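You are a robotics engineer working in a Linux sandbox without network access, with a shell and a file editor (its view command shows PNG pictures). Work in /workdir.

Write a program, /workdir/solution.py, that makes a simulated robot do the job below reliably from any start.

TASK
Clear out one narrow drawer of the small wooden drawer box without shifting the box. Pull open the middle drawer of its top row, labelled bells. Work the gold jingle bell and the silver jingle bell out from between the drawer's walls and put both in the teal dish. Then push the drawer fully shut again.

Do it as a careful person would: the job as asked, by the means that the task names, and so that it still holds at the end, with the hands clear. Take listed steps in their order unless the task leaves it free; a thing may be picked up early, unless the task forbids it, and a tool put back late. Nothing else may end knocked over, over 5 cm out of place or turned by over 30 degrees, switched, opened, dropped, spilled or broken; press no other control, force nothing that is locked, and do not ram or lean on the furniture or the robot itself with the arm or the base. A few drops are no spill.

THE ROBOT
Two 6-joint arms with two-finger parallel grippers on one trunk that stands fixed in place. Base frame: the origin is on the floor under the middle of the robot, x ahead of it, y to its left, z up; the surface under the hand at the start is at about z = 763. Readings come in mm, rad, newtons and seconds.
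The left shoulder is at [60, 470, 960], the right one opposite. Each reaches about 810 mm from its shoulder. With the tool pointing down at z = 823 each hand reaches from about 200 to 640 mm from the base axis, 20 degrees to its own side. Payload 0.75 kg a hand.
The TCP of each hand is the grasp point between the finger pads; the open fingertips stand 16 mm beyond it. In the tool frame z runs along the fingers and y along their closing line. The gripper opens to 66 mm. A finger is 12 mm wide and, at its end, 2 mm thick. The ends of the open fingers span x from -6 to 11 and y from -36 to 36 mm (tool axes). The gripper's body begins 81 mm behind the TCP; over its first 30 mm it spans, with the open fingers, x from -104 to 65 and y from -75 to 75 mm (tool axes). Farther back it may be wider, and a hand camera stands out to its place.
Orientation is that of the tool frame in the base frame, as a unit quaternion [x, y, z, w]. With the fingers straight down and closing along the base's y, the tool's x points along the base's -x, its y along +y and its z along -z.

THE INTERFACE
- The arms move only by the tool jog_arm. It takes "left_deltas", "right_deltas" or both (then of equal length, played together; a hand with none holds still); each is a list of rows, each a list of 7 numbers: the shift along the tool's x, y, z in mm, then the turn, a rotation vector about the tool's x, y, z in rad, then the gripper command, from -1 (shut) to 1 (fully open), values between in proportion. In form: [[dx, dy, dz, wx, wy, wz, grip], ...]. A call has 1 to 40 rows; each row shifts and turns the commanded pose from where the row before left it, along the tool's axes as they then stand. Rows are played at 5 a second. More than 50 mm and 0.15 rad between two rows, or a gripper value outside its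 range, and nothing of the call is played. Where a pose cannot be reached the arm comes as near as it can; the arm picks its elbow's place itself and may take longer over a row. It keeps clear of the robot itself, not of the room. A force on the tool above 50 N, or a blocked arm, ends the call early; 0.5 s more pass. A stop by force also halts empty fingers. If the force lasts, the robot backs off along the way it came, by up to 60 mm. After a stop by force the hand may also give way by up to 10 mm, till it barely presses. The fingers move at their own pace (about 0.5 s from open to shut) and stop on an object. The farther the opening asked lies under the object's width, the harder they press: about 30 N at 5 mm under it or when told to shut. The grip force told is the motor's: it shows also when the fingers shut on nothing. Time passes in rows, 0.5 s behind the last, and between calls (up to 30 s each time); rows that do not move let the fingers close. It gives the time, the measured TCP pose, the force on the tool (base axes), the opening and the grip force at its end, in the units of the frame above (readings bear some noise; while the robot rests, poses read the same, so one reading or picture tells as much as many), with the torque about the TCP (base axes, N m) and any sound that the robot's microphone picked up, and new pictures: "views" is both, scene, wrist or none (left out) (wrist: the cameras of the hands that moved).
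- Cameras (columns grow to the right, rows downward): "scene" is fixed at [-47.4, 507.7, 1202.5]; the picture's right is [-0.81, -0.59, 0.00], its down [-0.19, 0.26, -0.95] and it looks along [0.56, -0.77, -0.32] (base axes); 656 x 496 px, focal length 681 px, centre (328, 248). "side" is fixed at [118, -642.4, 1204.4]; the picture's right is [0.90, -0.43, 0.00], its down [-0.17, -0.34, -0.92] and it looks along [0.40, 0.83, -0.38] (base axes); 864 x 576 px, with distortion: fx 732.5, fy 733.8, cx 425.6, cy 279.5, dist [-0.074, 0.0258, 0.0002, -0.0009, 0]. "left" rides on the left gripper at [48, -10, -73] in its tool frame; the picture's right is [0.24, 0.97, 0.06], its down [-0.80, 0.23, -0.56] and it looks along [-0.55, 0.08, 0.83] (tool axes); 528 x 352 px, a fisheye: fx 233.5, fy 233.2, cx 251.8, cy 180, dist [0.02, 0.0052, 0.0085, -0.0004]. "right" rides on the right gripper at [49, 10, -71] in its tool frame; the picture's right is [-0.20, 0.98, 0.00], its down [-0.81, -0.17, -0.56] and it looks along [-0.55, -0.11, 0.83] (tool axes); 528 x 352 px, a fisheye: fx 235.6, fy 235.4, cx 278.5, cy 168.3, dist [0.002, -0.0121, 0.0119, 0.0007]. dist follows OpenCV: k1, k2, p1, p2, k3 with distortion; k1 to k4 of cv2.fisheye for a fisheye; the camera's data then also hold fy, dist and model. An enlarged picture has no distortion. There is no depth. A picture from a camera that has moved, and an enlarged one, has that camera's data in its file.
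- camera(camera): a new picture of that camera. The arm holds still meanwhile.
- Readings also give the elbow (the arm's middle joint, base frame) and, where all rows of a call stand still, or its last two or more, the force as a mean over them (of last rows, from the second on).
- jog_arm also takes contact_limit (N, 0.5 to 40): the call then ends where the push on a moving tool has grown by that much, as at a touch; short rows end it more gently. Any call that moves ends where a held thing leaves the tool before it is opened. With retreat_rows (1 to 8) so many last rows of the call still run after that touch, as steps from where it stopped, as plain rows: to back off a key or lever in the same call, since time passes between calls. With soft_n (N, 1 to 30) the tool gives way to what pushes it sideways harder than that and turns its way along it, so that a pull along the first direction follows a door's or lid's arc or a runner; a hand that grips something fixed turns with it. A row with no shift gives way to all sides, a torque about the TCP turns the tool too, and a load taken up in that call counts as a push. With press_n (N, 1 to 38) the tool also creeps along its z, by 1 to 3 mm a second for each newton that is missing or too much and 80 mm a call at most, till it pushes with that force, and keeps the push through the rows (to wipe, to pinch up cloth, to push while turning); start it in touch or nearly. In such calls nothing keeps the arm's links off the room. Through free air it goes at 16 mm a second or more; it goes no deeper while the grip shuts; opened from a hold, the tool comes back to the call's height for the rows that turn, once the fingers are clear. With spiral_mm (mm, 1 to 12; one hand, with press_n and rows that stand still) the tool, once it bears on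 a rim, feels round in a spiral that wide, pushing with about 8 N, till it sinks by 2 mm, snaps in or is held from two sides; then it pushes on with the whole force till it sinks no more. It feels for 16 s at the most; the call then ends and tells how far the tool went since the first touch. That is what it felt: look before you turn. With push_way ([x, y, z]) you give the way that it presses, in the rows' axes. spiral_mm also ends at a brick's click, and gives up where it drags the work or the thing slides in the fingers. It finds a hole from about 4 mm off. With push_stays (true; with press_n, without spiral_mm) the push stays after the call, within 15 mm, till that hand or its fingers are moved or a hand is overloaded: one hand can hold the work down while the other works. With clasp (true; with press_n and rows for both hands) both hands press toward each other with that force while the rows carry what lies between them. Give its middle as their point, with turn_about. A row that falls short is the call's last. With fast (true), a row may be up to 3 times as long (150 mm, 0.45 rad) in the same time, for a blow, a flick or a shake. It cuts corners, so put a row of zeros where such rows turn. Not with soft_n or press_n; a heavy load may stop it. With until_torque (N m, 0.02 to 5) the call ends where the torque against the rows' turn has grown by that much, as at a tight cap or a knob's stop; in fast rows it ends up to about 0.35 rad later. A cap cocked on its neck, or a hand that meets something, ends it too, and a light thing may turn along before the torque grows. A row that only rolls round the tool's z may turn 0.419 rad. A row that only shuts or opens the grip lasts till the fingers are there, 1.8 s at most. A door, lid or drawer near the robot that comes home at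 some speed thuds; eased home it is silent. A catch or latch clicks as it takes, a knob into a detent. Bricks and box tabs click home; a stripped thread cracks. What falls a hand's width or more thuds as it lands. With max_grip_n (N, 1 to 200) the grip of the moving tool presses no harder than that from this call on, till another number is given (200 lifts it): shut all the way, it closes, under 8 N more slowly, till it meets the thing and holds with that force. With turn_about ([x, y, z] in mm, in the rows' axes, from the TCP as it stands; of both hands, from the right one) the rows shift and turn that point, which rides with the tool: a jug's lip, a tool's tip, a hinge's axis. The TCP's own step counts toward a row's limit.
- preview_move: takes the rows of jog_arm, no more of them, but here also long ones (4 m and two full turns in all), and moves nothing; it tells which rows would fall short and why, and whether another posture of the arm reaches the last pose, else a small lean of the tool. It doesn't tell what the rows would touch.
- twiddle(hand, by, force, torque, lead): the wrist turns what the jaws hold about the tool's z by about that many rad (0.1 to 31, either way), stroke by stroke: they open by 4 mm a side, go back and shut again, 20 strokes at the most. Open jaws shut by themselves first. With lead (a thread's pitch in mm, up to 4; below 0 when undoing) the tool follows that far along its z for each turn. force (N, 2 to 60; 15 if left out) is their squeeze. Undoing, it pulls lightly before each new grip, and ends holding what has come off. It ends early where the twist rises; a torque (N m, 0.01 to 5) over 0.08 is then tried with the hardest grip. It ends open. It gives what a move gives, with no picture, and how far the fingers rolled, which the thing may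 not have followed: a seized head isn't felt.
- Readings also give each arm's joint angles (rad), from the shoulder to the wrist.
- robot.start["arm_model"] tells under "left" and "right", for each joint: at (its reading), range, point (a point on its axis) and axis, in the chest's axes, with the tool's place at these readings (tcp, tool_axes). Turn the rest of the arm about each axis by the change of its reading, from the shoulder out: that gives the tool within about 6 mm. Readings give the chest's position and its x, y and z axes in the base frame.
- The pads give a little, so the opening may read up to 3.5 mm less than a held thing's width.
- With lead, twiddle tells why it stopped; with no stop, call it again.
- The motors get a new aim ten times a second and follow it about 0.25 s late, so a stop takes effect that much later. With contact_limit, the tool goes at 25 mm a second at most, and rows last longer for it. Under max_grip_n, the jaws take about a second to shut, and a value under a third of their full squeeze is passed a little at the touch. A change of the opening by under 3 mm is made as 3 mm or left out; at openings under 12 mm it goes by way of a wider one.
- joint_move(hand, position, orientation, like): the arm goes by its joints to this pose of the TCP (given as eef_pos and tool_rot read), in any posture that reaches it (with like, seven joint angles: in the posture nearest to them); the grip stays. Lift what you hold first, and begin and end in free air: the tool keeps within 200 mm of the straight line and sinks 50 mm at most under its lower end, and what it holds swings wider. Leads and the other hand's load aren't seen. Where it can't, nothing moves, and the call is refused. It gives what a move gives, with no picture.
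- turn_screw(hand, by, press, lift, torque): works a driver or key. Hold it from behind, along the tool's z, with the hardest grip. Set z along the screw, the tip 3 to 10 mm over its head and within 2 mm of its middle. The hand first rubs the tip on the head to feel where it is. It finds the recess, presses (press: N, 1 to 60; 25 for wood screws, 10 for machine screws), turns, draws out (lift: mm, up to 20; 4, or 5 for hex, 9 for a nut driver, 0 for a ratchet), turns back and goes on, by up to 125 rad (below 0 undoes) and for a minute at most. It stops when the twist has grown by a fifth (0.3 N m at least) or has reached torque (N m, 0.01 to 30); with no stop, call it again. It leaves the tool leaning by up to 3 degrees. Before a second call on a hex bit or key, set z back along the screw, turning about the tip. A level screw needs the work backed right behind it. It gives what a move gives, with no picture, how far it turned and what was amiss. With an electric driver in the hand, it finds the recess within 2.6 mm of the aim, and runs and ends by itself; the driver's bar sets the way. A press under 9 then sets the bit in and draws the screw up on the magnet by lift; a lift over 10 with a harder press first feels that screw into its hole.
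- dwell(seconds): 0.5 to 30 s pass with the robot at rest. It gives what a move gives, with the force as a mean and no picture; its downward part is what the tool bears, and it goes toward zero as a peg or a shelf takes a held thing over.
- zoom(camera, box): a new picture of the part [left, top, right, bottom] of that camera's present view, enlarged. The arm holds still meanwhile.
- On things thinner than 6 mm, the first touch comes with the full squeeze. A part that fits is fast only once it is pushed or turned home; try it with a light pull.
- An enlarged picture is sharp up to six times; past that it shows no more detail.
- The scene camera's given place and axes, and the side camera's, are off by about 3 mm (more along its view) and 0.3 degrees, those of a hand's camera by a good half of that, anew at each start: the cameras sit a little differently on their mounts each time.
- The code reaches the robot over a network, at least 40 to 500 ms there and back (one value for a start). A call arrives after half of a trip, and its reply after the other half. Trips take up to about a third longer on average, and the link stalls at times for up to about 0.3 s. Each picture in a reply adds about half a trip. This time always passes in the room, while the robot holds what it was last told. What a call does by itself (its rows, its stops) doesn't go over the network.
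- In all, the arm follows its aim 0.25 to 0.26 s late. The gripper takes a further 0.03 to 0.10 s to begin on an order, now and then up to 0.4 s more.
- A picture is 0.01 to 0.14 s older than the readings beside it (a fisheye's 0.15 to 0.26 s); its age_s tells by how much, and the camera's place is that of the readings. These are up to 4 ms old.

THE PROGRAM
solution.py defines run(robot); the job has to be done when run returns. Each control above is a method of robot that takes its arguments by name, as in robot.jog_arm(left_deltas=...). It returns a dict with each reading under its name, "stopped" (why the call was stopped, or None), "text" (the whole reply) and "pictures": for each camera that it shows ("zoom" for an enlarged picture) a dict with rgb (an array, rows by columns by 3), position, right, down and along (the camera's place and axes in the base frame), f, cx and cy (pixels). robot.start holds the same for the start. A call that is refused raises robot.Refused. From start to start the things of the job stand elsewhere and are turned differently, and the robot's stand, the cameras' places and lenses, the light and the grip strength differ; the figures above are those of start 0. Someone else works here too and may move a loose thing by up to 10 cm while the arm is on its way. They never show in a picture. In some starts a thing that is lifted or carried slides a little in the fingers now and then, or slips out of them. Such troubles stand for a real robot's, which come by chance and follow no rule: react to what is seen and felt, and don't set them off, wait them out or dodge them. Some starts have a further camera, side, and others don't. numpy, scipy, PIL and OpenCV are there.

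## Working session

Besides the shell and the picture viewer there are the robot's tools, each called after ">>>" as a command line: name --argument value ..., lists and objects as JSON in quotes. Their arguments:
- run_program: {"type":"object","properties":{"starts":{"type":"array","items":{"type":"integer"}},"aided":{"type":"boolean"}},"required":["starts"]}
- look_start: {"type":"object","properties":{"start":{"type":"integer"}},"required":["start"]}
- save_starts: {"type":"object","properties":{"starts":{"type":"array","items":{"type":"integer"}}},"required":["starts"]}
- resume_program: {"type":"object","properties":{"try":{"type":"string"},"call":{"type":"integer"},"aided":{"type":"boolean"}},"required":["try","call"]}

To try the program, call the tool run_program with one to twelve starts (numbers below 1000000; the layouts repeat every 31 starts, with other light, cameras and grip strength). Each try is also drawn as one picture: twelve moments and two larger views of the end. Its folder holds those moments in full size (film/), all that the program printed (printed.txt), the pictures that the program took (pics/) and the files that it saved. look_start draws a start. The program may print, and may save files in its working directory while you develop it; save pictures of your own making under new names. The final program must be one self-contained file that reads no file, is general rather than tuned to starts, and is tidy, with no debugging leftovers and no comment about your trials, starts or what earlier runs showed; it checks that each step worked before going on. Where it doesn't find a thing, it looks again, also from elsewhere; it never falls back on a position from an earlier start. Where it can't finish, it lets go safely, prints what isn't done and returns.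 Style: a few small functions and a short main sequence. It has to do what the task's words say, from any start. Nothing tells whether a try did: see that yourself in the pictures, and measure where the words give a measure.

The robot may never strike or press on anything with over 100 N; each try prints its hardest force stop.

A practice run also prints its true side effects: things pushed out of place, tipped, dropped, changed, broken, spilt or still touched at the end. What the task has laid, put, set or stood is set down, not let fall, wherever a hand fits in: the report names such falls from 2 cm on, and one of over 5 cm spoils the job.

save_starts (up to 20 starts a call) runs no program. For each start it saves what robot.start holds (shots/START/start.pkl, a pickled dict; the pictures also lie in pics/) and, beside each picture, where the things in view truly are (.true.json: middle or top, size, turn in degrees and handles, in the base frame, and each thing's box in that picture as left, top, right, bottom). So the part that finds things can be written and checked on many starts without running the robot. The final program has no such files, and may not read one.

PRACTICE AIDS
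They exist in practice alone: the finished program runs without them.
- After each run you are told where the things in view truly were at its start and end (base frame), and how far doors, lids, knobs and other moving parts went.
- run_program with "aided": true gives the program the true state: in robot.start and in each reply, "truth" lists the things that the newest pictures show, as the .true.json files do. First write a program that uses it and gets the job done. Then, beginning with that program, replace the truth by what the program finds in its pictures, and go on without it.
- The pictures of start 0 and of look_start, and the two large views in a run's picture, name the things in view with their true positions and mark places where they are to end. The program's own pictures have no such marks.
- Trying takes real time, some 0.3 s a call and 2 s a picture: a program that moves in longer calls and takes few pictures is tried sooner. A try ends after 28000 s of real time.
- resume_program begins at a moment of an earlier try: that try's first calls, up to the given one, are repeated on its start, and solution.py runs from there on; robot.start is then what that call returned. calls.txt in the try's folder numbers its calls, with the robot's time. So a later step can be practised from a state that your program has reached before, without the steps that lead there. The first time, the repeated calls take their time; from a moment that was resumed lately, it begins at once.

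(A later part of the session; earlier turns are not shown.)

```bash
cd /workdir && wc -l src/* && cat src/a_geom.py src/d_arm.py
```

```text
  149 src/a_geom.py
  117 src/b_box.py
   51 src/c_things.py
  301 src/d_arm.py
  105 src/e_plan.py
  150 src/f_drawer.py
  198 src/g_bells.py
   37 src/h_main.py
 1108 total
"""Open the drawer labelled bells, put both jingle bells into the teal dish, shut the drawer.

Each hand first looks at the six drawer labels from several sides and so learns where the box
stands and by how much its own joint readings and camera place are off. One hand then steadies the
box while the other works the knob. Each bell is taken by the hand that has most room for it.

Places are in mm in the box frame unless said otherwise: the origin is where the knob meets the
front of the shut drawer, x points into the box, y to the left and z up.
"""
import itertools
from collections import namedtuple
from contextlib import contextmanager

import cv2
import numpy as np
from numpy.linalg import inv, norm
from scipy.ndimage import map_coordinates, maximum_filter
from scipy.optimize import differential_evolution, least_squares
from scipy.signal import fftconvolve
from scipy.spatial.transform import Rotation

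LABEL = np.array([50.3, 14.5])
PITCH = np.array([93.33, 61.0])
LABELS = np.array([[0, column * PITCH[0], 22 - row * PITCH[1]] for row in (0, 1) for column in (1, 0, -1)])
BELLS_LABEL = 1
TABLE_Z, BOX_TOP, TRAVEL_Z = -85.0, 43.0, 64.0
KNOB_HEIGHT = 763 - TABLE_Z
KNOB = np.array([-15.0, 0, 0])
FULL_SLIDE, AJAR_SLIDE = 95.0, 20.0
DRAWER_HALF_WIDTH, DRAWER_DEPTH, FRONT_THICKNESS = 40.4, 128.0, 4.0
FLOOR_Z, WALL_TOP, FRONT_TOP = -14.0, 30.0, 35.0
BELL_WAIST = 7.0
DISH_FLOOR, DISH_HEIGHT = 4.5, 26.0

STEADYING_PUSH, HARDEST_PUSH, TIPPING_MOMENT = 7.0, 15.0, 380.0
LEAST_MERIT, PASSING_MERIT = -18.0, -5.0
FULL_GAP = 66.0
FINGERTIP = np.array([3.2, 0, 16])
ARM_LENGTH, HAND_LENGTH = 605.8, 200.0
HAND_GIVE = 3.0  # mm for each newton
JOINT_STIFFNESS = np.array([70e3, 155e3, 160e3, 20e3, 40e3, 20e3])
# How far (rad) each joint's command has to lead against friction and weight when it goes down or up,
# with the wrist 500 mm out from the shoulder, and what each further mm adds.
JOINT_LEAD = np.array([[-2.5, -43, -15, -2, -4, -3.5], [2, -2, -0.5, 2, 4, 1]]) / 1e3
LEAD_PER_MM = np.array([[0, -92, 18, 0, 0, 0], [0, -27, -4, 0, 0, 0]]) / 1e6


class Unfinished(Exception):
    """A step of the job could not be done."""


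# ---------------------------------------------------------------- geometry

def unit(v):
    return v / norm(v, axis=-1, keepdims=True)


def apart(one, other):
    """The distance between two places as seen from above."""
    return np.hypot(one[0] - other[0], one[1] - other[1])


def grid(*axes):
    return np.stack(np.meshgrid(*axes, indexing="ij"), axis=-1).reshape(-1, len(axes))


def pose(rotation, position):
    matrix = np.eye(4)
    matrix[:3, :3], matrix[:3, 3] = rotation, position
    return matrix


def apply(frame, points):
    return np.asarray(points, float) @ frame[:3, :3].T + frame[:3, 3]


def shifted(frame, by):
    return pose(frame[:3, :3], frame[:3, 3] + by)


def backed(tool, mm):
    return shifted(tool, -mm * tool[:3, 2])


def holding(axes, point, place):
    """The tool pose with these axes that has a point of the tool at a place."""
    return pose(axes, place - axes @ point)


def nudge(step):
    """The pose that a shift and a rotation vector stand for."""
    return pose(Rotation.from_rotvec(step[3:6]).as_matrix(), step[:3])


def between(first, second):
    """The shift and rotation vector that lead from one pose to another, in the first one's axes."""
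    change = inv(first) @ second
    return np.r_[change[:3, 3], Rotation.from_matrix(change[:3, :3]).as_rotvec()]


def stages(first, second, count):
    change = between(first, second)
    return [first @ nudge(change * (i + 1) / count) for i in range(count)]


def turn(axes, *degrees):
    return Rotation.from_euler(axes, np.transpose(degrees), degrees=True).as_matrix()


def attitude(pitch=0, lean=0, roll=0, heading=0):
    """Tool axes: fingers down, then swung toward the heading by pitch, to its left by lean, and rolled."""
    return turn("XYZ", 0, 0, heading) @ turn("XYZ", lean, 180 - pitch, roll)


class View:
    """A picture with its lens model. Points are in the camera's frame."""

    def __init__(self, picture):
        self.rgb = picture["rgb"].astype(np.float32)
        self.focal = np.array([picture["f"], picture.get("fy", picture["f"])])
        self.centre = np.array([picture["cx"], picture["cy"]]) - 0.5
        axes = np.array([picture["right"], picture["down"], picture["along"]]).T
        self.told = pose(Rotation.from_matrix(axes).as_matrix(), picture["position"])
        k = picture.get("dist")
        if picture.get("model") == "fisheye":
            self.angles = a = np.linspace(0, 1.6, 1500)
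            radii = a * (1 + k[0] * a**2 + k[1] * a**4 + k[2] * a**6 + k[3] * a**8)
        else:
            self.angles = np.linspace(0, 1.5, 1500)
            r = np.tan(self.angles)
            radii = r if k is None else r * (1 + k[0] * r**2 + k[1] * r**4 + k[4] * r**6)
        self.radii = np.maximum.accumulate(radii)

    def pixels(self, points):
        off_axis = np.hypot(points[..., 0], points[..., 1]) + 1e-9
        radius = np.interp(np.arctan2(off_axis, points[..., 2]), self.angles, self.radii)
        return points[..., :2] * (radius / off_axis)[..., None] * self.focal + self.centre

    def rays(self, pixels):
        flat = (np.asarray(pixels, float) - self.centre) / self.focal
        radius = norm(flat, axis=-1, keepdims=True) + 1e-9
        angle = np.interp(radius, self.radii, self.angles)
        return np.concatenate([flat * np.sin(angle) / radius, np.cos(angle)], axis=-1)

    def sample(self, points):
        """The colours at a two-dimensional array of points; black outside the picture."""
        return cv2.remap(self.rgb, self.pixels(points).astype(np.float32), None, cv2.INTER_LINEAR)


# ---------------------------------------------------------------- the arm

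class Chain:
    """The arm's kinematics in the base frame."""

    def __init__(self, start, side):
        model, chest = start["arm_model"][side], pose(np.array(start["chest axes"]).T, start["chest position"])
        self.moving = np.ptp(model["range"], axis=1) > 0
        self.limits = (np.array(model["range"])[self.moving] + [0.08, -0.08]).T
        self.home = np.array(model["at"])[self.moving]
        self.points = apply(chest, model["point"])[self.moving]
        self.axes = unit(np.array(model["axis"])[self.moving] @ chest[:3, :3].T)
        self.tool = chest @ pose(Rotation.from_matrix(np.array(model["tool_axes"]).T).as_matrix(), model["tcp"])
        self.shoulder = self.points[1]

    def links(self, joints):
        turns = Rotation.from_rotvec(self.axes * (joints - self.home)[:, None]).as_matrix()
        return list(itertools.accumulate((pose(r, p - r @ p) for r, p in zip(turns, self.points)), np.matmul))

    def forward(self, joints):
        return self.links(joints)[-1] @ self.tool

    def effect(self, joints):
        """The tool's pose, and how each joint shifts and turns it (turns scaled by the hand's length)."""
        links = self.links(joints)
        tool = links[-1] @ self.tool
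        axes = np.array([link[:3, :3] @ axis for link, axis in zip(links, self.axes)])
        levers = tool[:3, 3] - [apply(link, point) for link, point in zip(links, self.points)]
        return tool, np.hstack([np.cross(axes, levers), HAND_LENGTH * axes])

    def solve(self, goal, joints):
        """Joint angles for a tool pose, found from the given ones, and the remaining miss."""
        for _ in range(60):
            tool, effect = self.effect(joints)
            twist = Rotation.from_matrix(goal[:3, :3] @ tool[:3, :3].T).as_rotvec()
            miss = np.r_[goal[:3, 3] - tool[:3, 3], HAND_LENGTH * twist]
            if norm(miss) < 0.02:
                break
            step = np.linalg.solve(effect @ effect.T + 25 * np.eye(6), effect @ miss)
            joints = np.clip(joints + step * min(1, 0.3 / abs(step).max()), *self.limits)
        return joints, norm(miss)

    def stretch(self, tool):
        """The way from the shoulder to the wrist."""
        return apply(tool, [0, 0, -HAND_LENGTH]) - self.shoulder

    def posture(self, goal):
        """Joint angles for a tool pose with the wrist bent downward, or None if it is out of reach."""
        if norm(self.stretch(goal)) < ARM_LENGTH - 2:
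            for roll in (0, 2, -2):
                joints, miss = self.solve(goal, np.r_[self.home[:5], roll])
                if miss < 0.1 and joints[4] > 0.25 and abs(joints[3]) < 2:
                    return joints
        return None


class Calibration:
    """A Kalman estimate of the box's place (4 numbers), the joints' zeros (6) and the camera's mount (6)."""

    def __init__(self, chain, told_mount, box):
        self.chain, self.told_mount = chain, told_mount
        self.state = np.r_[box[:3, 3], np.arctan2(box[1, 0], box[0, 0]), np.zeros(12)]
        self.cov = np.diag(np.r_[40, 40, 40, 0.2, 0.025, 0.01, 0.015, [0.05] * 3, 2.5, 2.5, 5, [0.003] * 3] ** 2)

    def parts(self, state=None):
        state = self.state if state is None else state
        return nudge(np.r_[state[:3], 0, 0, state[3]]), state[4:10], self.told_mount @ nudge(state[10:])

    def camera(self, joints, state=None):
        box, zeros, mount = self.parts(state)
        return inv(box) @ self.chain.forward(joints + zeros) @ mount

    def loosen_box(self, mm):
        self.cov[:4, :4] += np.diag([mm, mm, 0, mm / 150]) ** 2

    def weigh(self, errors):
        """The state and covariance after a measurement, and how surprising it was."""
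        spread = np.linalg.cholesky(self.cov)
        fit = least_squares(lambda z: np.r_[z, errors(self.state + spread @ z)], np.zeros(16), method="lm")
        return self.state + spread @ fit.x, spread @ inv(fit.jac.T @ fit.jac) @ spread.T, 2 * fit.cost

    def add_box(self, joints, seen, cov):
        """Take in the box's pose as the camera saw it, unless that contradicts what is known."""
        whiten = inv(np.linalg.cholesky(cov + np.diag([0.4] * 3 + [0.002] * 3) ** 2))
        state, cov, surprise = self.weigh(lambda s: whiten @ between(inv(seen), self.camera(joints, s)))
        if surprise < 40:
            self.state, self.cov = state, cov
        self.surprise = surprise  #DEV
        return surprise < 40

    def add_fingertips(self, view):
        def tip(state):
            return view.pixels(apply(inv(self.parts(state)[2]), [12, 0, -2]))

        shift = fingertip_shift(view, self.parts()[2])
        if shift is not None:
            seen = tip(self.state) + shift
            self.state, self.cov, _ = self.weigh(lambda s: (tip(s) - seen) / [0.7, 2.0])


class Hand:
    """One arm with its gripper and camera."""

    def __init__(self, robot, side):
        self.robot, self.side, self.reply = robot, side, robot.start
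        self.chain, self.outward = Chain(robot.start, side), 1 if side == "left" else -1
        self.view = View(robot.start["pictures"][side])
        self.fit = Calibration(self.chain, inv(self.told()) @ self.view.told, np.eye(4))
        self.lead, self.strain = JOINT_LEAD.copy(), np.zeros(6)
        self.aim, self.doubt, self.gap = self.resting_aim(), 0.0, FULL_GAP
        self.parked, self.other = False, None

    def reading(self, name):
        return np.array(self.reply[f"{self.side}_{name}"], float)

    def told(self):
        return pose(Rotation.from_quat(self.reading("tool_rot")).as_matrix(), self.reading("eef_pos"))

    def joints(self):
        return self.chain.solve(self.told(), self.reading("joint angles")[self.chain.moving])[0]

    def resting_aim(self):
        """A guess at the commanded pose, from the arm's weight and the load that its shoulder shows."""
        joints, lead = self.joints(), 0.75 * self.leads(self.told()).mean(0)
        axis = self.chain.effect(joints)[1][1, 3:] / HAND_LENGTH
        lead[1] += np.cross(self.reading("ft_force"), self.chain.stretch(self.told())) @ axis / JOINT_STIFFNESS[1]
        return self.chain.forward(joints + lead)

    def leads(self, tool):
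        return self.lead + LEAD_PER_MM * (norm(self.chain.stretch(tool)[:2]) - 500)

    def camera(self):
        return self.fit.camera(self.joints())

    def mount(self):
        return self.fit.parts()[2]

    def tool(self):
        return self.camera() @ inv(self.mount())

    def shoulder(self):
        return apply(inv(self.fit.parts()[0]), self.chain.shoulder)

    def reaches(self, goal):
        return self.chain.posture(self.fit.parts()[0] @ goal) is not None

    def play(self, aims):
        """Command these poses (base frame, as the motors read them) in turn. False if that was cut short."""
        path = [self.aim]
        for aim in aims:
            change = between(path[-1], aim)
            path += stages(path[-1], aim, int(max(norm(change[:3]) / 48, norm(change[3:]) / 0.145)) + 1)
        for first in range(0, len(path) - 1, 40):
            legs = list(zip(path[first:], path[first + 1:first + 41]))
            rows = [[*between(*leg).tolist(), 2 * self.gap / FULL_GAP - 1] for leg in legs]
            self.reply = self.other.reply = self.robot.jog_arm(**{f"{self.side}_deltas": rows})
            self.aim = legs[-1][1]
            if self.reply["stopped"]:
                print('STOP', self.reply["stopped"][:90])  #DEV
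                for hand in (self, self.other):
                    hand.aim, hand.doubt, hand.strain = hand.resting_aim(), 1.0, np.zeros(6)
                return False
            if "out of reach" in self.reply["text"]:
                print('STOP', [line for line in self.reply["text"].split('\n') if "out of reach" in line])  #DEV
                self.doubt = 1.0
                return False
        return True

    def move(self, goal, step=25.0, push=None, travels=True):
        """Take the TCP straight to a pose, by step mm a row, leading each joint by its friction.

        In touch with something, push is the force (N) that the tool is to end with.
        """
        box, zeros, _ = self.fit.parts()
        goal, first = box @ goal, self.joints() + zeros
        last, origin = self.chain.posture(goal), self.chain.forward(first)[:3, 3]
        if last is None:
            raise Unfinished(f"the {self.side} hand does not reach far enough")
        force = np.zeros(3) if push is None else box[:3, :3] @ push
        before, self.strain = self.strain, self.chain.effect(last)[1][:, :3] @ force / JOINT_STIFFNESS
        count = 1 + int(max(norm(goal[:3, 3] - origin) / step, abs(last - first).max() / 0.12,
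                            abs(self.strain - before).max() / 0.012))
        joints, way, aims = first, np.zeros(6), []
        for share in np.arange(1, count + 1) / count:
            blend = first + share * (last - first)
            target = pose(self.chain.forward(blend)[:3, :3], origin + share * (goal[:3, 3] - origin))
            following = self.chain.solve(target, blend)[0]
            urge = (following - joints) * count * travels + np.clip(self.strain - before, -0.01, 0.01)
            way = np.where(abs(urge) > 0.0015, np.sign(urge), way)
            leads = self.leads(target)
            joints, lead = following, np.select([way < 0, way > 0], leads, leads.mean(0))
            aims.append(self.chain.forward(joints - zeros + lead + before + share * (self.strain - before)))
        arrived, self.parked = self.play(aims + aims[-1:]), False
        reached = self.joints() + zeros
        if arrived and push is None:
            self.learn(first, last, reached, way)
        print('  move', self.side[0], (inv(box) @ goal)[:3, 3], 'err', (self.tool() - inv(box) @ goal)[:3, 3], 'F', self.reading('ft_force'), 'gap', self.reading('finger_gap'), 't', self.reply['t'], '#', len(self.robot.log) - 1)  #DEV
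        self.robot.note(goal=inv(box) @ goal, tool=self.tool(), way=way, q=last, lead=lead, reached=reached, first=first, step=step)  #DEV
        return arrived

    def press(self, touch, force):
        """Stay in touch at a pose and change the force (N) that the tool applies."""
        return self.move(touch, push=force, travels=False)

    def learn(self, first, last, reached, way):
        """Mend the joints' leads by a move's miss and, in free air after a stop, the guess at the commanded pose."""
        moved = way * (reached - first) > 0.005
        self.lead += 0.15 * (1 - self.doubt) * np.clip(last - reached, -0.006, 0.006) * moved * [way < 0, way > 0]
        if moved[1] and self.tool()[2, 3] > BOX_TOP + 10:
            self.aim = self.aim @ nudge(self.doubt * between(self.chain.forward(last), self.chain.forward(reached)))
            self.doubt /= 1 + self.doubt

    def settle(self, goal, step=25.0, within=(1.0, 1.0, 1.5)):
        """Move, then correct until the TCP is as near as asked along each axis. False if it is held up."""
        aim, far_off = goal, 0
        for gain in (0.3, 0.7, 0.7, 0.7, 0):
            if far_off == 2 or not self.move(aim, step):
                return False
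            miss = (self.tool() - goal)[:3, 3]
            excess = norm(np.maximum(abs(miss) - within, 0))
            aim, far_off = shifted(aim, -gain * np.clip(miss, -2, 2)), far_off + 1 if excess > 3 else 0
            if excess == 0 or not self.reaches(aim):
                break
        return not far_off

    def grip(self, gap):
        self.gap = float(gap)
        self.play([self.aim] * 2)
        print('  grip', gap, self.reading('finger_gap'), self.reading('grasp_force'))  #DEV
        return self.reading("finger_gap")

    def picture(self):
        self.view = View(self.robot.camera(camera=self.side)["pictures"][self.side])
        self.robot.note(cam=self.camera(), tool=self.tool(), gap=self.reading('finger_gap'))  #DEV
        return self.view

    def close_up(self, points):
        """An enlarged picture that takes in these points."""
        pixels = self.view.pixels(apply(inv(self.camera()), points))
        size = np.array(self.view.rgb.shape[1::-1])
        low = np.clip(pixels.min(0), 0, size - 40)
        high = np.clip(pixels.max(0), low + 40, size)
        reply = self.robot.zoom(camera=self.side, box=[int(v) for v in (*low, *high)])
        self.robot.note(cam=self.camera(), tool=self.tool(), gap=self.reading('finger_gap'))  #DEV
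        return View(reply["pictures"]["zoom"])

    def sight_box(self):
        """Take a picture and refine the calibration by it. Gives the box's pose in the camera's frame, or None."""
        view, expected = self.picture(), inv(self.camera())
        guesses = [expected]
        found, shown = find_labels(view, [expected[:3, :3]])
        if shown.sum() >= 5:
            guesses.append(found)
        elif found is not None:
            slip = np.round(between(found, expected)[1:3] / PITCH) * PITCH
            guesses.append(found @ pose(np.eye(3), [0, *slip]))
        agreeing, box, cov = max((fit_labels(view, guess) for guess in guesses), key=lambda fit: fit[0])
        before = self.tool()  #DEV
        taken = agreeing >= 40 and self.fit.add_box(self.joints(), box, cov)
        if agreeing >= 70 and not taken:
            self.fit.loosen_box(50)
            taken = self.fit.add_box(self.joints(), box, cov)
        if self.reading("finger_gap") < 0.5:
            self.fit.add_fingertips(view)
        print('  sight', agreeing, taken, 'chi %.0f' % getattr(self.fit, 'surprise', 0), 'jump', (self.tool() - before)[:3, 3], 'box', self.fit.state[:3], 'zeros', self.fit.state[4:10] * 1000, 'mount', self.fit.state[10:13])  #DEV
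        self.robot.note(cam=self.camera(), tool=self.tool(), seen=box, agreeing=agreeing)  #DEV
        return box if taken else None

    def face(self, eye, target, roll=0):
        """Take the camera to eye, with the target showing beside the fingertips. False if out of reach."""
        way = unit(np.subtract(target, eye))
        lean, pitch = np.degrees([np.arcsin(way[1]), np.arctan2(way[0], -way[2])])
        axes = turn("YX", -pitch, lean) @ turn("YZY", 180, roll, 10)
        goal = pose(axes, eye - axes @ self.mount()[:3, 3])
        return self.reaches(goal) and self.take_turn().move(goal, 35)

    def own_side(self, x, y, z):
        """A place whose y counts toward this hand's side."""
        return np.array([x, y * self.outward, z], float)

    def heading(self, place):
        """The direction from the shoulder to a place, in degrees."""
        x, y, _ = place - self.shoulder()
        return np.degrees(np.arctan2(y, x))

    def rise(self):
        """Back out along the fingers to the height at which the hand travels."""
        tool = self.tool()
        if tool[2, 3] < BOX_TOP:
            self.move(backed(tool, 25), 8)
            self.move(shifted(backed(tool, 25), [0, 0, TRAVEL_Z - tool[2, 3]]), 12)

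    def park(self):
        rest = inv(self.fit.parts()[0]) @ pose(attitude(), self.own_side(280, 420, 1050))
        self.parked = self.parked or self.move(rest, 40)

    def take_turn(self):
        self.other.park()
        return self
```

```bash
cd /workdir && cat src/f_drawer.py src/h_main.py
```

```text
# ---------------------------------------------------------------- the box and its drawer

def find_box(left, right):
    """Look along the table until the box shows. Gives its rough pose in the base frame."""
    for x, y, hand in itertools.product((450, 560, 360), (40, 280, 520, 760), (left, right)):
        if hand.face(hand.own_side(220, y + 30, KNOB_HEIGHT + 170), hand.own_side(x, y, KNOB_HEIGHT)):
            view, camera = hand.picture(), hand.camera()
            box, shown = find_labels(view, [camera[:3, :3].T @ turn("XYZ", 0, 0, yaw) for yaw in (0, -20, 20)])
            if shown.sum() >= 5:
                agreeing, box, _ = fit_labels(view, box)
                print('  find', agreeing, (camera @ box)[:3, 3])  #DEV
                if agreeing >= 50:
                    return camera @ box
    raise Unfinished("the drawer box is nowhere to be seen")


def survey(hand, box):
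    """Calibrate a hand on the box's labels, seen from several sides. False if too few sides showed."""
    hand.fit, hand.gap, sightings = Calibration(hand.chain, hand.fit.told_mount, box), 0.0, 0
    for *eye, roll in ((-220, 70, 150, 0), (-160, 150, 120, 0), (-210, 60, 70, 30), (-200, 0, 70, 0),
                       (-180, -60, 130, -30), (-140, 20, 180, -50), (-170, 90, 130, -40), (-130, 50, 170, -100)):
        if hand.face(hand.own_side(*eye), [0, 0, -8], roll * hand.outward):
            sightings += hand.sight_box() is not None
    return sightings >= 3


def look_at_drawer(hand, expected):
    """Look where the box stands now. Gives how far the drawer is out, or None if that does not show."""
    for x, y, z in ((-130, 10, 150), (-170, 40, 170), (-150, 110, 140), (-230, 0, 130), (-200, 160, 130)):
        if hand.face(hand.own_side(x - expected, y, z), [-expected / 2, 0, 0]):
            box = hand.sight_box()
            if box is not None and (slide := label_slide(hand.view, box)) is not None:
                return slide
    return None


@contextmanager
def box_steadied(helpers):
    """Meanwhile a helping hand, if one reaches, presses on the box's top. Gives that hand and its pose, or None."""
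    spots = (90, 60, 30), (90, 60, 40), (70, 80, 40), (45, 100, 40), (45, 100, 50)
    for hand, (x, y, tilt) in itertools.product(helpers, spots):
        spot = hand.own_side(x, y, BOX_TOP + 3)
        touch = holding(attitude(tilt, heading=hand.heading(spot)), FINGERTIP, spot)
        if hand.reaches(shifted(touch, [10, 0, 30])):
            hand.gap = 0.0
            hand.take_turn().settle(backed(touch, 80), within=4)
            hand.move(shifted(touch, [0, 0, 12]), 12)
            hand.move(shifted(touch, [0, 0, 1]), 4)
            try:
                pressing = hand.press(hand.tool(), [0, 0, -STEADYING_PUSH]) and abs((hand.tool() - touch)[2, 3]) < 8
                yield (hand, hand.tool()) if pressing else None
            finally:
                hand.press(hand.tool(), [0, 0, 0])
                hand.move(shifted(hand.tool(), [0, 0, 20]), 5)
                hand.move(backed(touch, 80))
                hand.park()
            return
    yield None


class Drawer:
    """The bells drawer: how far it is out and what force it takes to run it. The first hand works the knob."""

    def __init__(self, hands):
        self.hands, self.slide, self.drag = hands, 0.0, 0.0

    def measure(self, expected):
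        slides = (look_at_drawer(hand, expected) for hand in self.hands)
        self.slide = next((slide for slide in slides if slide is not None), None)
        if self.slide is None:
            raise Unfinished("the drawer's label does not show")

    def haul(self, goal, step, force, steadying):
        """Move the knob with a force along x, while the steadying hand holds the box against that.

        With no hand on the box, bearing down on the knob gives the box its hold on the table.
        """
        down = min(3 * abs(force), TIPPING_MOMENT / -goal[0, 3], HARDEST_PUSH) if steadying is None else 0
        if steadying is not None and self.drag > 1.2:
            helper, touch = steadying
            if not helper.press(touch, [-0.85 * force, 0, -min(STEADYING_PUSH + 1.5 * abs(force), HARDEST_PUSH)]):
                return False
        return self.hands[0].move(goal, step, [force, 0, -down])

    def draw(self, to, steadying):
        """Feel the drag in short legs till the drawer follows the knob, ease it to a slide and let the force off."""
        hand, way, leg = self.hands[0], np.sign(self.slide - to), 7.0
        end = shifted(hand.tool(), [self.slide - to, 0, 0])
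        for _ in range(16):
            left = way * (end - hand.tool())[0, 3]
            goal = end if left < 14 else shifted(end, [-way * max(left - leg, 10), 0, 0])
            if not self.haul(goal, 0.7 if goal is end else 1 + leg / 15, way * self.drag, steadying):
                return
            if goal is end:
                break
            lag = way * (goal - hand.tool())[0, 3]
            crept = 0 if steadying is None else way * (steadying[0].tool() - steadying[1])[0, 3]
            print('  leg lag %.1f crept %.1f drag %.1f' % (lag, crept, self.drag)); rep(hand.robot)  #DEV
            if crept > 8:
                break
            self.drag = np.clip(self.drag + lag / HAND_GIVE, -1, HARDEST_PUSH)
            leg = 7.0 if lag > 2 else min(3 * leg, 45)
        rep(hand.robot)  #DEV
        for force in np.linspace(way * self.drag, 0, 2 + int(self.drag / 2.5))[1:]:
            self.haul(hand.tool(), 1, force, steadying)

    def work_knob(self, to, steadying):
        """Take the knob, run the drawer to a slide and let go."""
        hand, grasp = self.hands[0], holding(attitude(50), FINGERTIP - [0, 0, 8], KNOB - [self.slide, 0, 0])
        hand.gap = 36.0
        hand.move(shifted(grasp, [-45, 0, 15]))
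        hand.move(shifted(grasp, [-15, 0, 3]), 8)
        hand.fit.loosen_box(1)
        hand.sight_box()
        if hand.settle(grasp, 4, (1.5, 0.5, 1.5)) and 6 < hand.grip(0) < 19:
            rep(hand.robot)  #DEV
            self.draw(to, steadying)
        hand.grip(36)
        hand.move(shifted(hand.tool(), [-25, 0, 10]), 8)
        hand.move(shifted(hand.tool(), [0, 0, 90]))
        rep(hand.robot)  #DEV

    def run(self, to, within):
        """Pull or push till the drawer is seen to be within so many mm of a slide."""
        self.measure(FULL_SLIDE)
        for beyond in (1.2, 2.2, 3.5):
            if abs(self.slide - to) <= within:
                break
            rep(self.hands[0].robot)  #DEV
            with box_steadied(self.hands[1:]) as steadying:
                rep(self.hands[0].robot)  #DEV
                self.work_knob(to + np.sign(to - self.slide) * beyond, steadying)
            rep(self.hands[0].robot)  #DEV
            for hand in self.hands:
                hand.fit.loosen_box(1.5)
            for hand in self.hands[1:]:
                look_at_drawer(hand, to)
            self.measure(to)

    def open(self):
        self.run(FULL_SLIDE - 2, 5)
        if self.slide < 80:
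            raise Unfinished("the drawer does not open")

    def shut(self):
        self.run(0, 1)
        if self.slide > 2:
            raise Unfinished("the drawer is not fully shut")


# ---------------------------------------------------------------- the job

def ready_hands(left, right):
    """Find the box and calibrate on it. Gives the hands that can work there, the nearer one first."""
    box = find_box(left, right)
    hands = sorted((hand for hand in (left, right) if survey(hand, box)), key=lambda hand: norm(hand.shoulder()))
    if not hands:
        raise Unfinished("the drawer box is out of reach")
    return hands


def withdraw(hand):
    """Let go of what the fingers may still hold and take the hand out of the way."""
    if not hand.parked:
        hand.grip(max(hand.gap, 26))
        hand.rise()
        hand.park()


@contextmanager
def reported(robot):
    try:
        yield
    except (Unfinished, robot.Refused) as trouble:
        print("Not done:", trouble)


def run(robot):
    left, right = Hand(robot, "left"), Hand(robot, "right")
    left.other, right.other = right, left
    with reported(robot):
        drawer = Drawer(ready_hands(left, right))
        for step in (clear_drawer, Drawer.shut):
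            with reported(robot):
                step(drawer)
            for hand in drawer.hands:
                withdraw(hand)
```

```bash
cd /workdir; cat build.sh final.sh dk.sh dl.sh; cat dev/drw.py
```

```text
#!/bin/bash
cd /workdir; cat src/*.py dev/wrap.py dev/$1.py > solution.py
#!/bin/bash
cd /workdir; cat src/*.py | grep -v '#DEV$' > solution.py; python -c "import ast;ast.parse(open('solution.py').read())"; wc -l solution.py
#!/bin/bash
# knob phases of a run, compact
awk '/grip 0 1[45]/{p=1} p{print} /grip 36|## let fall/{p=0}' runs/$1/out.txt | grep -vE 'sight|plan|dish|label' | sed -E 's/(jing|sort) \[[^]]*\] [0-9]+ ?//g; s/ +/ /g; s/ gap.*# / #/; s/ move (.) \[[^]]*\] err/\1/; s/ TRUTH #[0-9]+ bell \[[^]]*\]/ S/; s/ -2[01]\.[0-9]? ?\] [0-9]+/]/; s/smal//; s/\.[0-9]? +([^]]*\] #)/ \1/' | cut -c1-90 | awk '{printf "%s%s", $0, (/^ S|grip/?"\n":" | ")}'
#!/bin/bash
for d in runs/$1*; do echo "== $d"; grep -E 'TRUTH|leg|STOP|SOUND|Not done|Error|grip 0' $d/out.txt | sed -E 's/.*TRUTH (#[0-9]+).*bell \[[^]]*\] ([-0-9.]+).*smal \[ *([-0-9.]+) +([-0-9.]+)[^]]*\] ([0-9]+).*/\1 s\2 (\3,\4,t\5)/; s/ +/ /g' | tr '\n' ';' | cut -c1-2500; echo; done
def main(robot):
    left, right = Hand(robot, "left"), Hand(robot, "right")
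    left.other, right.other = right, left
    drawer = Drawer(ready_hands(left, right))
    drawer.open()
    drawer.shut()
```

```bash
cd /workdir && cat src/g_bells.py src/e_plan.py
```

```text
# ---------------------------------------------------------------- the bells

def views_onto(hands, target):
    """Take a camera to one place after another above the target, and give the hand that is there."""
    for offsets in (((-43, -12), (-43, 22), (-58, 38)), ((-80, 55), (-95, 85))):
        for hand in sorted(hands, key=lambda hand: norm(hand.shoulder() - target)):
            hand.gap = 0.0 if holds_bell(hand) else FULL_GAP
            for offset in offsets:
                eye = np.r_[target[:2], 0] + hand.own_side(*offset, TRAVEL_Z + 95)
                if hand.face(eye, target, -90 * hand.outward):
                    hand.sight_box()
                    yield hand


def look_for_bells(hands, middle, span, expected=0):
    """The bells that show from two sides within span (along x and y) of middle, likeliest first.

    While they are fewer than expected, the hands look from further sides.
    """
    corners = middle + grid([-1, 1], [-1, 1], [0]) * np.r_[np.add(span, 10), 0]
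    sightings, matches, bells = [], [], []
    for looks, hand in zip(range(1, 7), views_onto(hands, middle)):
        seen = bell_sightings(hand.close_up(corners), hand.camera(), middle, max(span) + 12)
        matches += [(one + other) / 2 for one, other in itertools.product(seen, sightings) if apart(one, other) < 4]
        sightings, bells = [*sightings, *seen], []
        for *bell, likeness in sorted(matches, key=lambda match: -match[4]):
            if likeness > 0.55 and np.all(abs(bell[:2] - middle[:2]) < span) and all(apart(bell, b) > 12 for b in bells):
                bells.append(np.array(bell))
        if looks >= 2 and len(bells) >= expected:
            break
    print('  bells near', middle, *[str(b.round(2).tolist()) for b in matches]); rep(hands[0].robot)  #DEV
    return bells


def look_for_dish(hands, place):
    views = itertools.islice(views_onto(hands, np.r_[place[:2], TABLE_Z]), 2)
    sightings = (dish_sighting(hand.view, hand.camera(), place) for hand in views)
    return next((dish for dish in sightings if dish is not None), None)


def find_dish(hands, near):
    """Look for the dish, first near a place and then farther round, till it is seen from above."""
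    places = sorted(grid([-150, 20], np.r_[-300:301:150]), key=lambda place: apart(place, near))
    for place in [near[:2], *places]:
        dish = look_for_dish(hands, place)
        if dish is not None and apart(dish, place) > 40:
            dish = look_for_dish(hands, dish)
        if dish is not None:
            return dish
    raise Unfinished("the teal dish is nowhere to be seen")


def search_table(hands, dish):
    """Look over the table in front of the box, beginning near the dish, for a bell that has slipped away."""
    places = grid([-75, -185, -295], np.r_[-440:441:110], [TABLE_Z + BELL_WAIST])
    clear_of_trunk = apply(hands[0].fit.parts()[0], places)[:, 0] > 230
    for place in sorted(places[clear_of_trunk], key=lambda place: apart(place, dish)):
        for bell in look_for_bells(hands, place, (60, 60)):
            if apart(bell, dish) > dish[3] - 8:
                return bell
    raise Unfinished("a bell is nowhere to be seen")


def in_drawer(slide, depth):
    """Where a bell's waist is that stands so far behind the drawer's front."""
    return np.array([depth - slide, 0, FLOOR_Z + BELL_WAIST])


def in_dish(dish):
    return np.r_[dish[:2], TABLE_Z + DISH_FLOOR + BELL_WAIST]


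def passing_place(scene):
    """Where a bell is put down for the other hand, or for a better grasp."""
    return in_drawer(scene.slide, 50) if scene.slide > 80 else np.array([-120, 0, TABLE_Z + BELL_WAIST])


def plan_delivery(grasp, scene):
    return plan_reach(grasp.hand, np.r_[in_dish(scene.dish), grasp.bell[3]], scene, grasp, spread=14)


def choose_grasp(hands, bells, scene):
    """The best of the hands' ways to take one of the bells; a hand that also reaches the dish is preferred."""
    def worth(grasp):
        passing_on = PASSING_MERIT if apart(grasp.bell, passing_place(scene)) > 12 else -99
        return grasp.merit + max(plan_delivery(grasp, grasp.scene).merit, passing_on) / 2

    grasps = [plan_reach(hand, bell, scene._replace(bells=[other for other in scene.bells if other is not bell]))
              for hand, bell in itertools.product(hands, bells)]
    grasps = [grasp for grasp in grasps if grasp.merit > LEAST_MERIT]
    if not grasps:
        raise Unfinished("a bell lies where the fingers do not fit")
    return max(grasps, key=worth)


def holds_bell(hand):
    return hand.gap == 0 and hand.reading("finger_gap") > 1.5


def short_of(plan, mm):
    return shifted(plan.tool, mm * unit((plan.hover - plan.tool)[:3, 3]))


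def take_bell(grasp):
    """Go in along the fingers, close on the bell and lift it out. True if it is in the hand then."""
    hand = grasp.hand.take_turn()
    hand.gap = grasp.gap
    hand.move(grasp.hover)
    hand.sight_box()
    if (hand.settle(short_of(grasp, 28), 12, 3) and hand.settle(short_of(grasp, 12), 5, (1.5, 1.5, 3))
            and hand.settle(grasp.tool, 3, 1.5) and not -6 < hand.grip(0) - 2 * grasp.bell[3] < 3):
        hand.grip(grasp.gap)
    rep(hand.robot)  #DEV
    hand.move(short_of(grasp, 20), 4)
    hand.settle(grasp.hover, 10, 8)
    rep(hand.robot)  #DEV
    return holds_bell(hand)


def carry(hand, goal, step=18):
    """Move on, unless the bell has slipped out. True if it is still in the hand."""
    if holds_bell(hand):
        hand.move(goal, step)
    return holds_bell(hand)


def set_down(plan):
    hand = plan.hand
    if carry(hand, short_of(plan, 14), 12) and carry(hand, plan.tool, 4):
        rep(hand.robot)  #DEV
        hand.grip(plan.gap)
        hand.move(short_of(plan, 20), 5)
    hand.move(plan.hover)
    rep(hand.robot)  #DEV


def deliver(grasp):
    """Set the held bell down in the dish, after a look from close above whether that still stands there.

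    If this hand does not reach the dish, the bell goes to the passing place, to be taken anew.
    """
    hand, scene = grasp.hand, grasp.scene
    for _ in range(3):
        plan = plan_delivery(grasp, scene)
        if plan.merit < PASSING_MERIT:
            break
        if not (carry(hand, plan.hover) and carry(hand, short_of(plan, 45))):
            return hand.move(plan.hover)
        dish = dish_sighting(hand.picture(), hand.camera(), scene.dish, scene.dish[3:])
        if dish is None and carry(hand, plan.hover):
            dish = find_dish([hand], scene.dish)
            carry(hand, plan.hover)
        if not holds_bell(hand) or apart(dish, scene.dish) < 9:
            return set_down(plan)
        carry(hand, plan.hover)
        shift = (dish - scene.dish) * [1, 1, 0, 0]
        scene = Scene(scene.slide, dish, [bell + shift * (bell[2] < FLOOR_Z) for bell in scene.bells])
    plan = plan_reach(hand, np.r_[passing_place(scene), grasp.bell[3]], scene, grasp)
    if plan.merit > LEAST_MERIT and carry(hand, plan.hover):
        set_down(plan)


def move_bell(grasp):
    """Take a bell to the dish; if that cannot be done, put it back."""
    print('## grasp', grasp.hand.side, grasp.bell, 'merit %.1f' % grasp.merit)  #DEV
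    if take_bell(grasp):
        try:
            deliver(grasp)
        finally:
            grasp.hand.rise()
            if carry(grasp.hand, grasp.hover):
                set_down(grasp)


def clear_drawer(drawer):
    """Open the drawer and move bells until both are seen in the dish.

    Before a search of the table the emptied drawer is pushed most of the way in, so that it hides nothing.
    """
    drawer.open()
    hands, dish, expected, emptied = drawer.hands, in_drawer(drawer.slide, 0), 0, False
    for _ in range(8):
        dish = find_dish(hands, dish)
        delivered = look_for_bells(hands, in_dish(dish), [dish[3] - 10] * 2, expected)
        if len(delivered) >= 2:
            return
        if not emptied:
            drawer.open()
            bells = look_for_bells(hands, in_drawer(drawer.slide, 66), (58, 36), 2 - len(delivered))[:2]
            emptied = not bells
        if emptied:
            drawer.run(AJAR_SLIDE, 8)
            bells = [search_table(hands, dish)]
        move_bell(choose_grasp(hands, bells, Scene(drawer.slide, dish, bells + delivered)))
        expected = len(delivered) + 1
    raise Unfinished("not both bells are in the dish")


# ---------------------------------------------------------------- finding room for the hand

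Scene = namedtuple("Scene", "slide dish bells")
Plan = namedtuple("Plan", "merit hand tool hover point bell gap scene")


def hand_outline():
    """Points on the shut fingers' edges and round the path of the gripper's body, camera and bracket.

    Also gives how each point shifts for each mm that the fingers open.
    """
    finger = np.array([[x, y, FINGERTIP[2] - back] for back in range(0, 72, 3)
                       for x in (-1.5 - 0.38 * back, 8.2 + 0.2 * back) for y in (0, min(0.6 + 0.44 * back, 27))])
    body = np.vstack([grid(np.r_[-35:35:5j], np.r_[-85:85:11j], [-65]),
                      grid(np.r_[-35:35:5j], [-85, 85], np.r_[-80:-140:5j]),
                      grid([45, 68], np.r_[-30:30:5j], np.r_[-60:-135:6j]),
                      grid([-110, -90, -70, -50, 35], np.r_[-40:40:5j], [-95, -175]),
                      grid([-110], np.r_[-40:40:5j], np.r_[-115:-155:3j])])
    opening = np.repeat([[0, 0.5, 0], [0, -0.5, 0], [0, 0, 0]], [len(finger), len(finger), len(body)], axis=0)
    return np.vstack([finger, finger * [1, -1, 1], body]), opening


def clearance(points, scene):
    """How far points lie outside the box, the knobs, the open drawer, the dish's wall and the bells."""
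    x, y, z = np.moveaxis(points, -1, 0)
    side, front, dish = DRAWER_HALF_WIDTH, -scene.slide, scene.dish
    blocks = [(-0.5, 136, -143, 143, FRONT_TOP + 1, BOX_TOP),
              (-0.5, 136, side, 143, -200, BOX_TOP),
              (front + DRAWER_DEPTH, 136, -143, 143, -200, BOX_TOP),
              (-21, 0, 84, 103, -10, 10),
              (-21, 0, 84, 103, -69, -52),
              (front - 21, front, -14, 14, -200, 10),
              (front - 10, front + FRONT_THICKNESS, -side, side + 4, -200, FRONT_TOP),
              (front, 0, side, side + 14, -20, WALL_TOP),
              (front, 136, -side, side, -200, FLOOR_Z - 12)]
    spaces = []
    for near, far, inner, outer, low, top in blocks:
        over = np.maximum(low - z, z - top - 1)
        spaces.append(np.max([near - x, x - far, inner - abs(y), abs(y) - outer, np.minimum(over, 5 * over)], axis=0))
    beyond, above = np.hypot(x - dish[0], y - dish[1]) - dish[3], z - dish[2]
    spaces.append(np.max([above - 3, beyond - 3, 0.8 * (0.7 * above - beyond - 2)], axis=0))
    return np.min(spaces + [norm(points - bell[:3], axis=-1) - bell[3] for bell in scene.bells], axis=0)


def arm_discomfort(wrists, axes):
    """A penalty for wrist places (from the shoulder) and tool axes that are near or past the arm's limits."""
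    stretch, elbow_axis = norm(wrists, axis=1), unit(np.cross([0, 0, 1], wrists))
    droop = np.arccos(np.minimum(stretch / ARM_LENGTH, 1))[:, None]
    forearm = np.cos(droop) * unit(wrists) + np.sin(droop) * np.cross(elbow_axis, unit(wrists))
    wrist_axis = np.cross(forearm, axes[..., 2])
    excess = [0.05 * (stretch - ARM_LENGTH + 20), stretch - ARM_LENGTH + 7,
              100 * (0.35 - np.sum(wrist_axis * elbow_axis, axis=1)),
              100 * (-0.4 - np.sum(forearm * axes[..., 2], axis=1)),
              300 * (-0.94 - np.sum(unit(wrist_axis) * axes[..., 1], axis=1))]
    return np.maximum(excess, 0).sum(0)


def plan_reach(hand, bell, scene, held=None, spread=0):
    """The best way to have the fingers round a bell (x, y, z, radius).

    That is to take it there or, if it is held by an earlier plan, to set it down about spread mm from there.
    """
    heading, shoulder = hand.heading(bell[:3]), hand.shoulder()
    outline, opening = hand_outline()
    upright, hold = [0, 0, -1], FINGERTIP + [[-3.5, 0, -6.5], [3.5, 0, 2]]
    if held is not None:
        load = held.point + bell[3] * unit(grid([-1, 0, 1], [-1, 0, 1], [-0.5, 0.5]))
        outline, opening = np.vstack([outline, load]), np.vstack([opening, 0 * load])
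        upright, hold = held.tool[2, :3], np.array([held.point] * 2)

    def poses(choices):
        axes, point, aside = attitude(*choices[:3], heading), choices[3:6].T, choices[6:9].T
        place = bell[:3] + aside - np.einsum("nij,nj->ni", axes, point)
        way_out = np.array([0, 0, 1]) if spread else axes[..., 2] / axes[:, 2, 2:]
        return axes, point, aside, 2 * bell[3] + choices[9], place, place + way_out * (TRAVEL_Z - bell[2])

    def cost(choices):
        axes, point, aside, gap, place, hover = poses(choices)
        points = (outline + gap[:, None, None] * opening) @ axes.transpose(0, 2, 1) + place[:, None]
        across, _, short = (point - FINGERTIP).T
        shallow = short + bell[3] * abs(axes[:, 2, 1])
        poor_hold = 0.15 * across**2 + 0.06 * (shallow + 6.5) ** 2 + 3 * np.maximum(shallow - 2, 0)
        room = clearance(points, scene).min(1)
        return (np.logaddexp(0, (4 - room) / 1.5) * 1.5 + np.minimum(room, 0) ** 2 * 0.25
                + np.maximum(bell[2] - BELL_WAIST + 0.5 - points[..., 2].min(1), 0) * 2
                + norm(axes[:, 2] - upright, axis=1) * 2
                + (poor_hold + 0.02 * (11 - choices[9]) ** 2) * (held is None)
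                + abs(norm(aside[:, :2], axis=1) - spread) * 0.15 + aside[:, 2] * 0.4
                + sum(arm_discomfort(at - HAND_LENGTH * axes[..., 2] - shoulder, axes) for at in (place, hover)))

    def best_plan(roll):
        asides = spread * np.array([[-1.2, 1.2], [-1.2, 1.2], [0, 0.4]])
        best = differential_evolution(cost, [(-35, 55), (-45, 45), (roll, roll + 90), *hold.T, *asides, (5.5, 11)],
                                      popsize=14, maxiter=70, seed=0, polish=False, vectorized=True, updating="deferred")
        axes, point, _, gap, place, hover = (part[0] for part in poses(best.x[:, None]))
        tool, hover = pose(axes, place), pose(axes, hover)
        merit = -best.fun if hand.reaches(tool) and hand.reaches(hover) else -99
        notes.append((merit, '  plan %s %s merit %.1f %s room %.1f' % (hand.side, bell, merit, best.x, clearance(apply(tool, outline + gap * opening), scene).min())))  #DEV
        if roll == 90: print(max(notes)[1])  #DEV
        return Plan(merit, hand, tool, hover, point, bell, gap, scene)

    notes = []  #DEV
    return max(map(best_plan, (-180, -90, 0, 90)), key=lambda plan: plan.merit)
```

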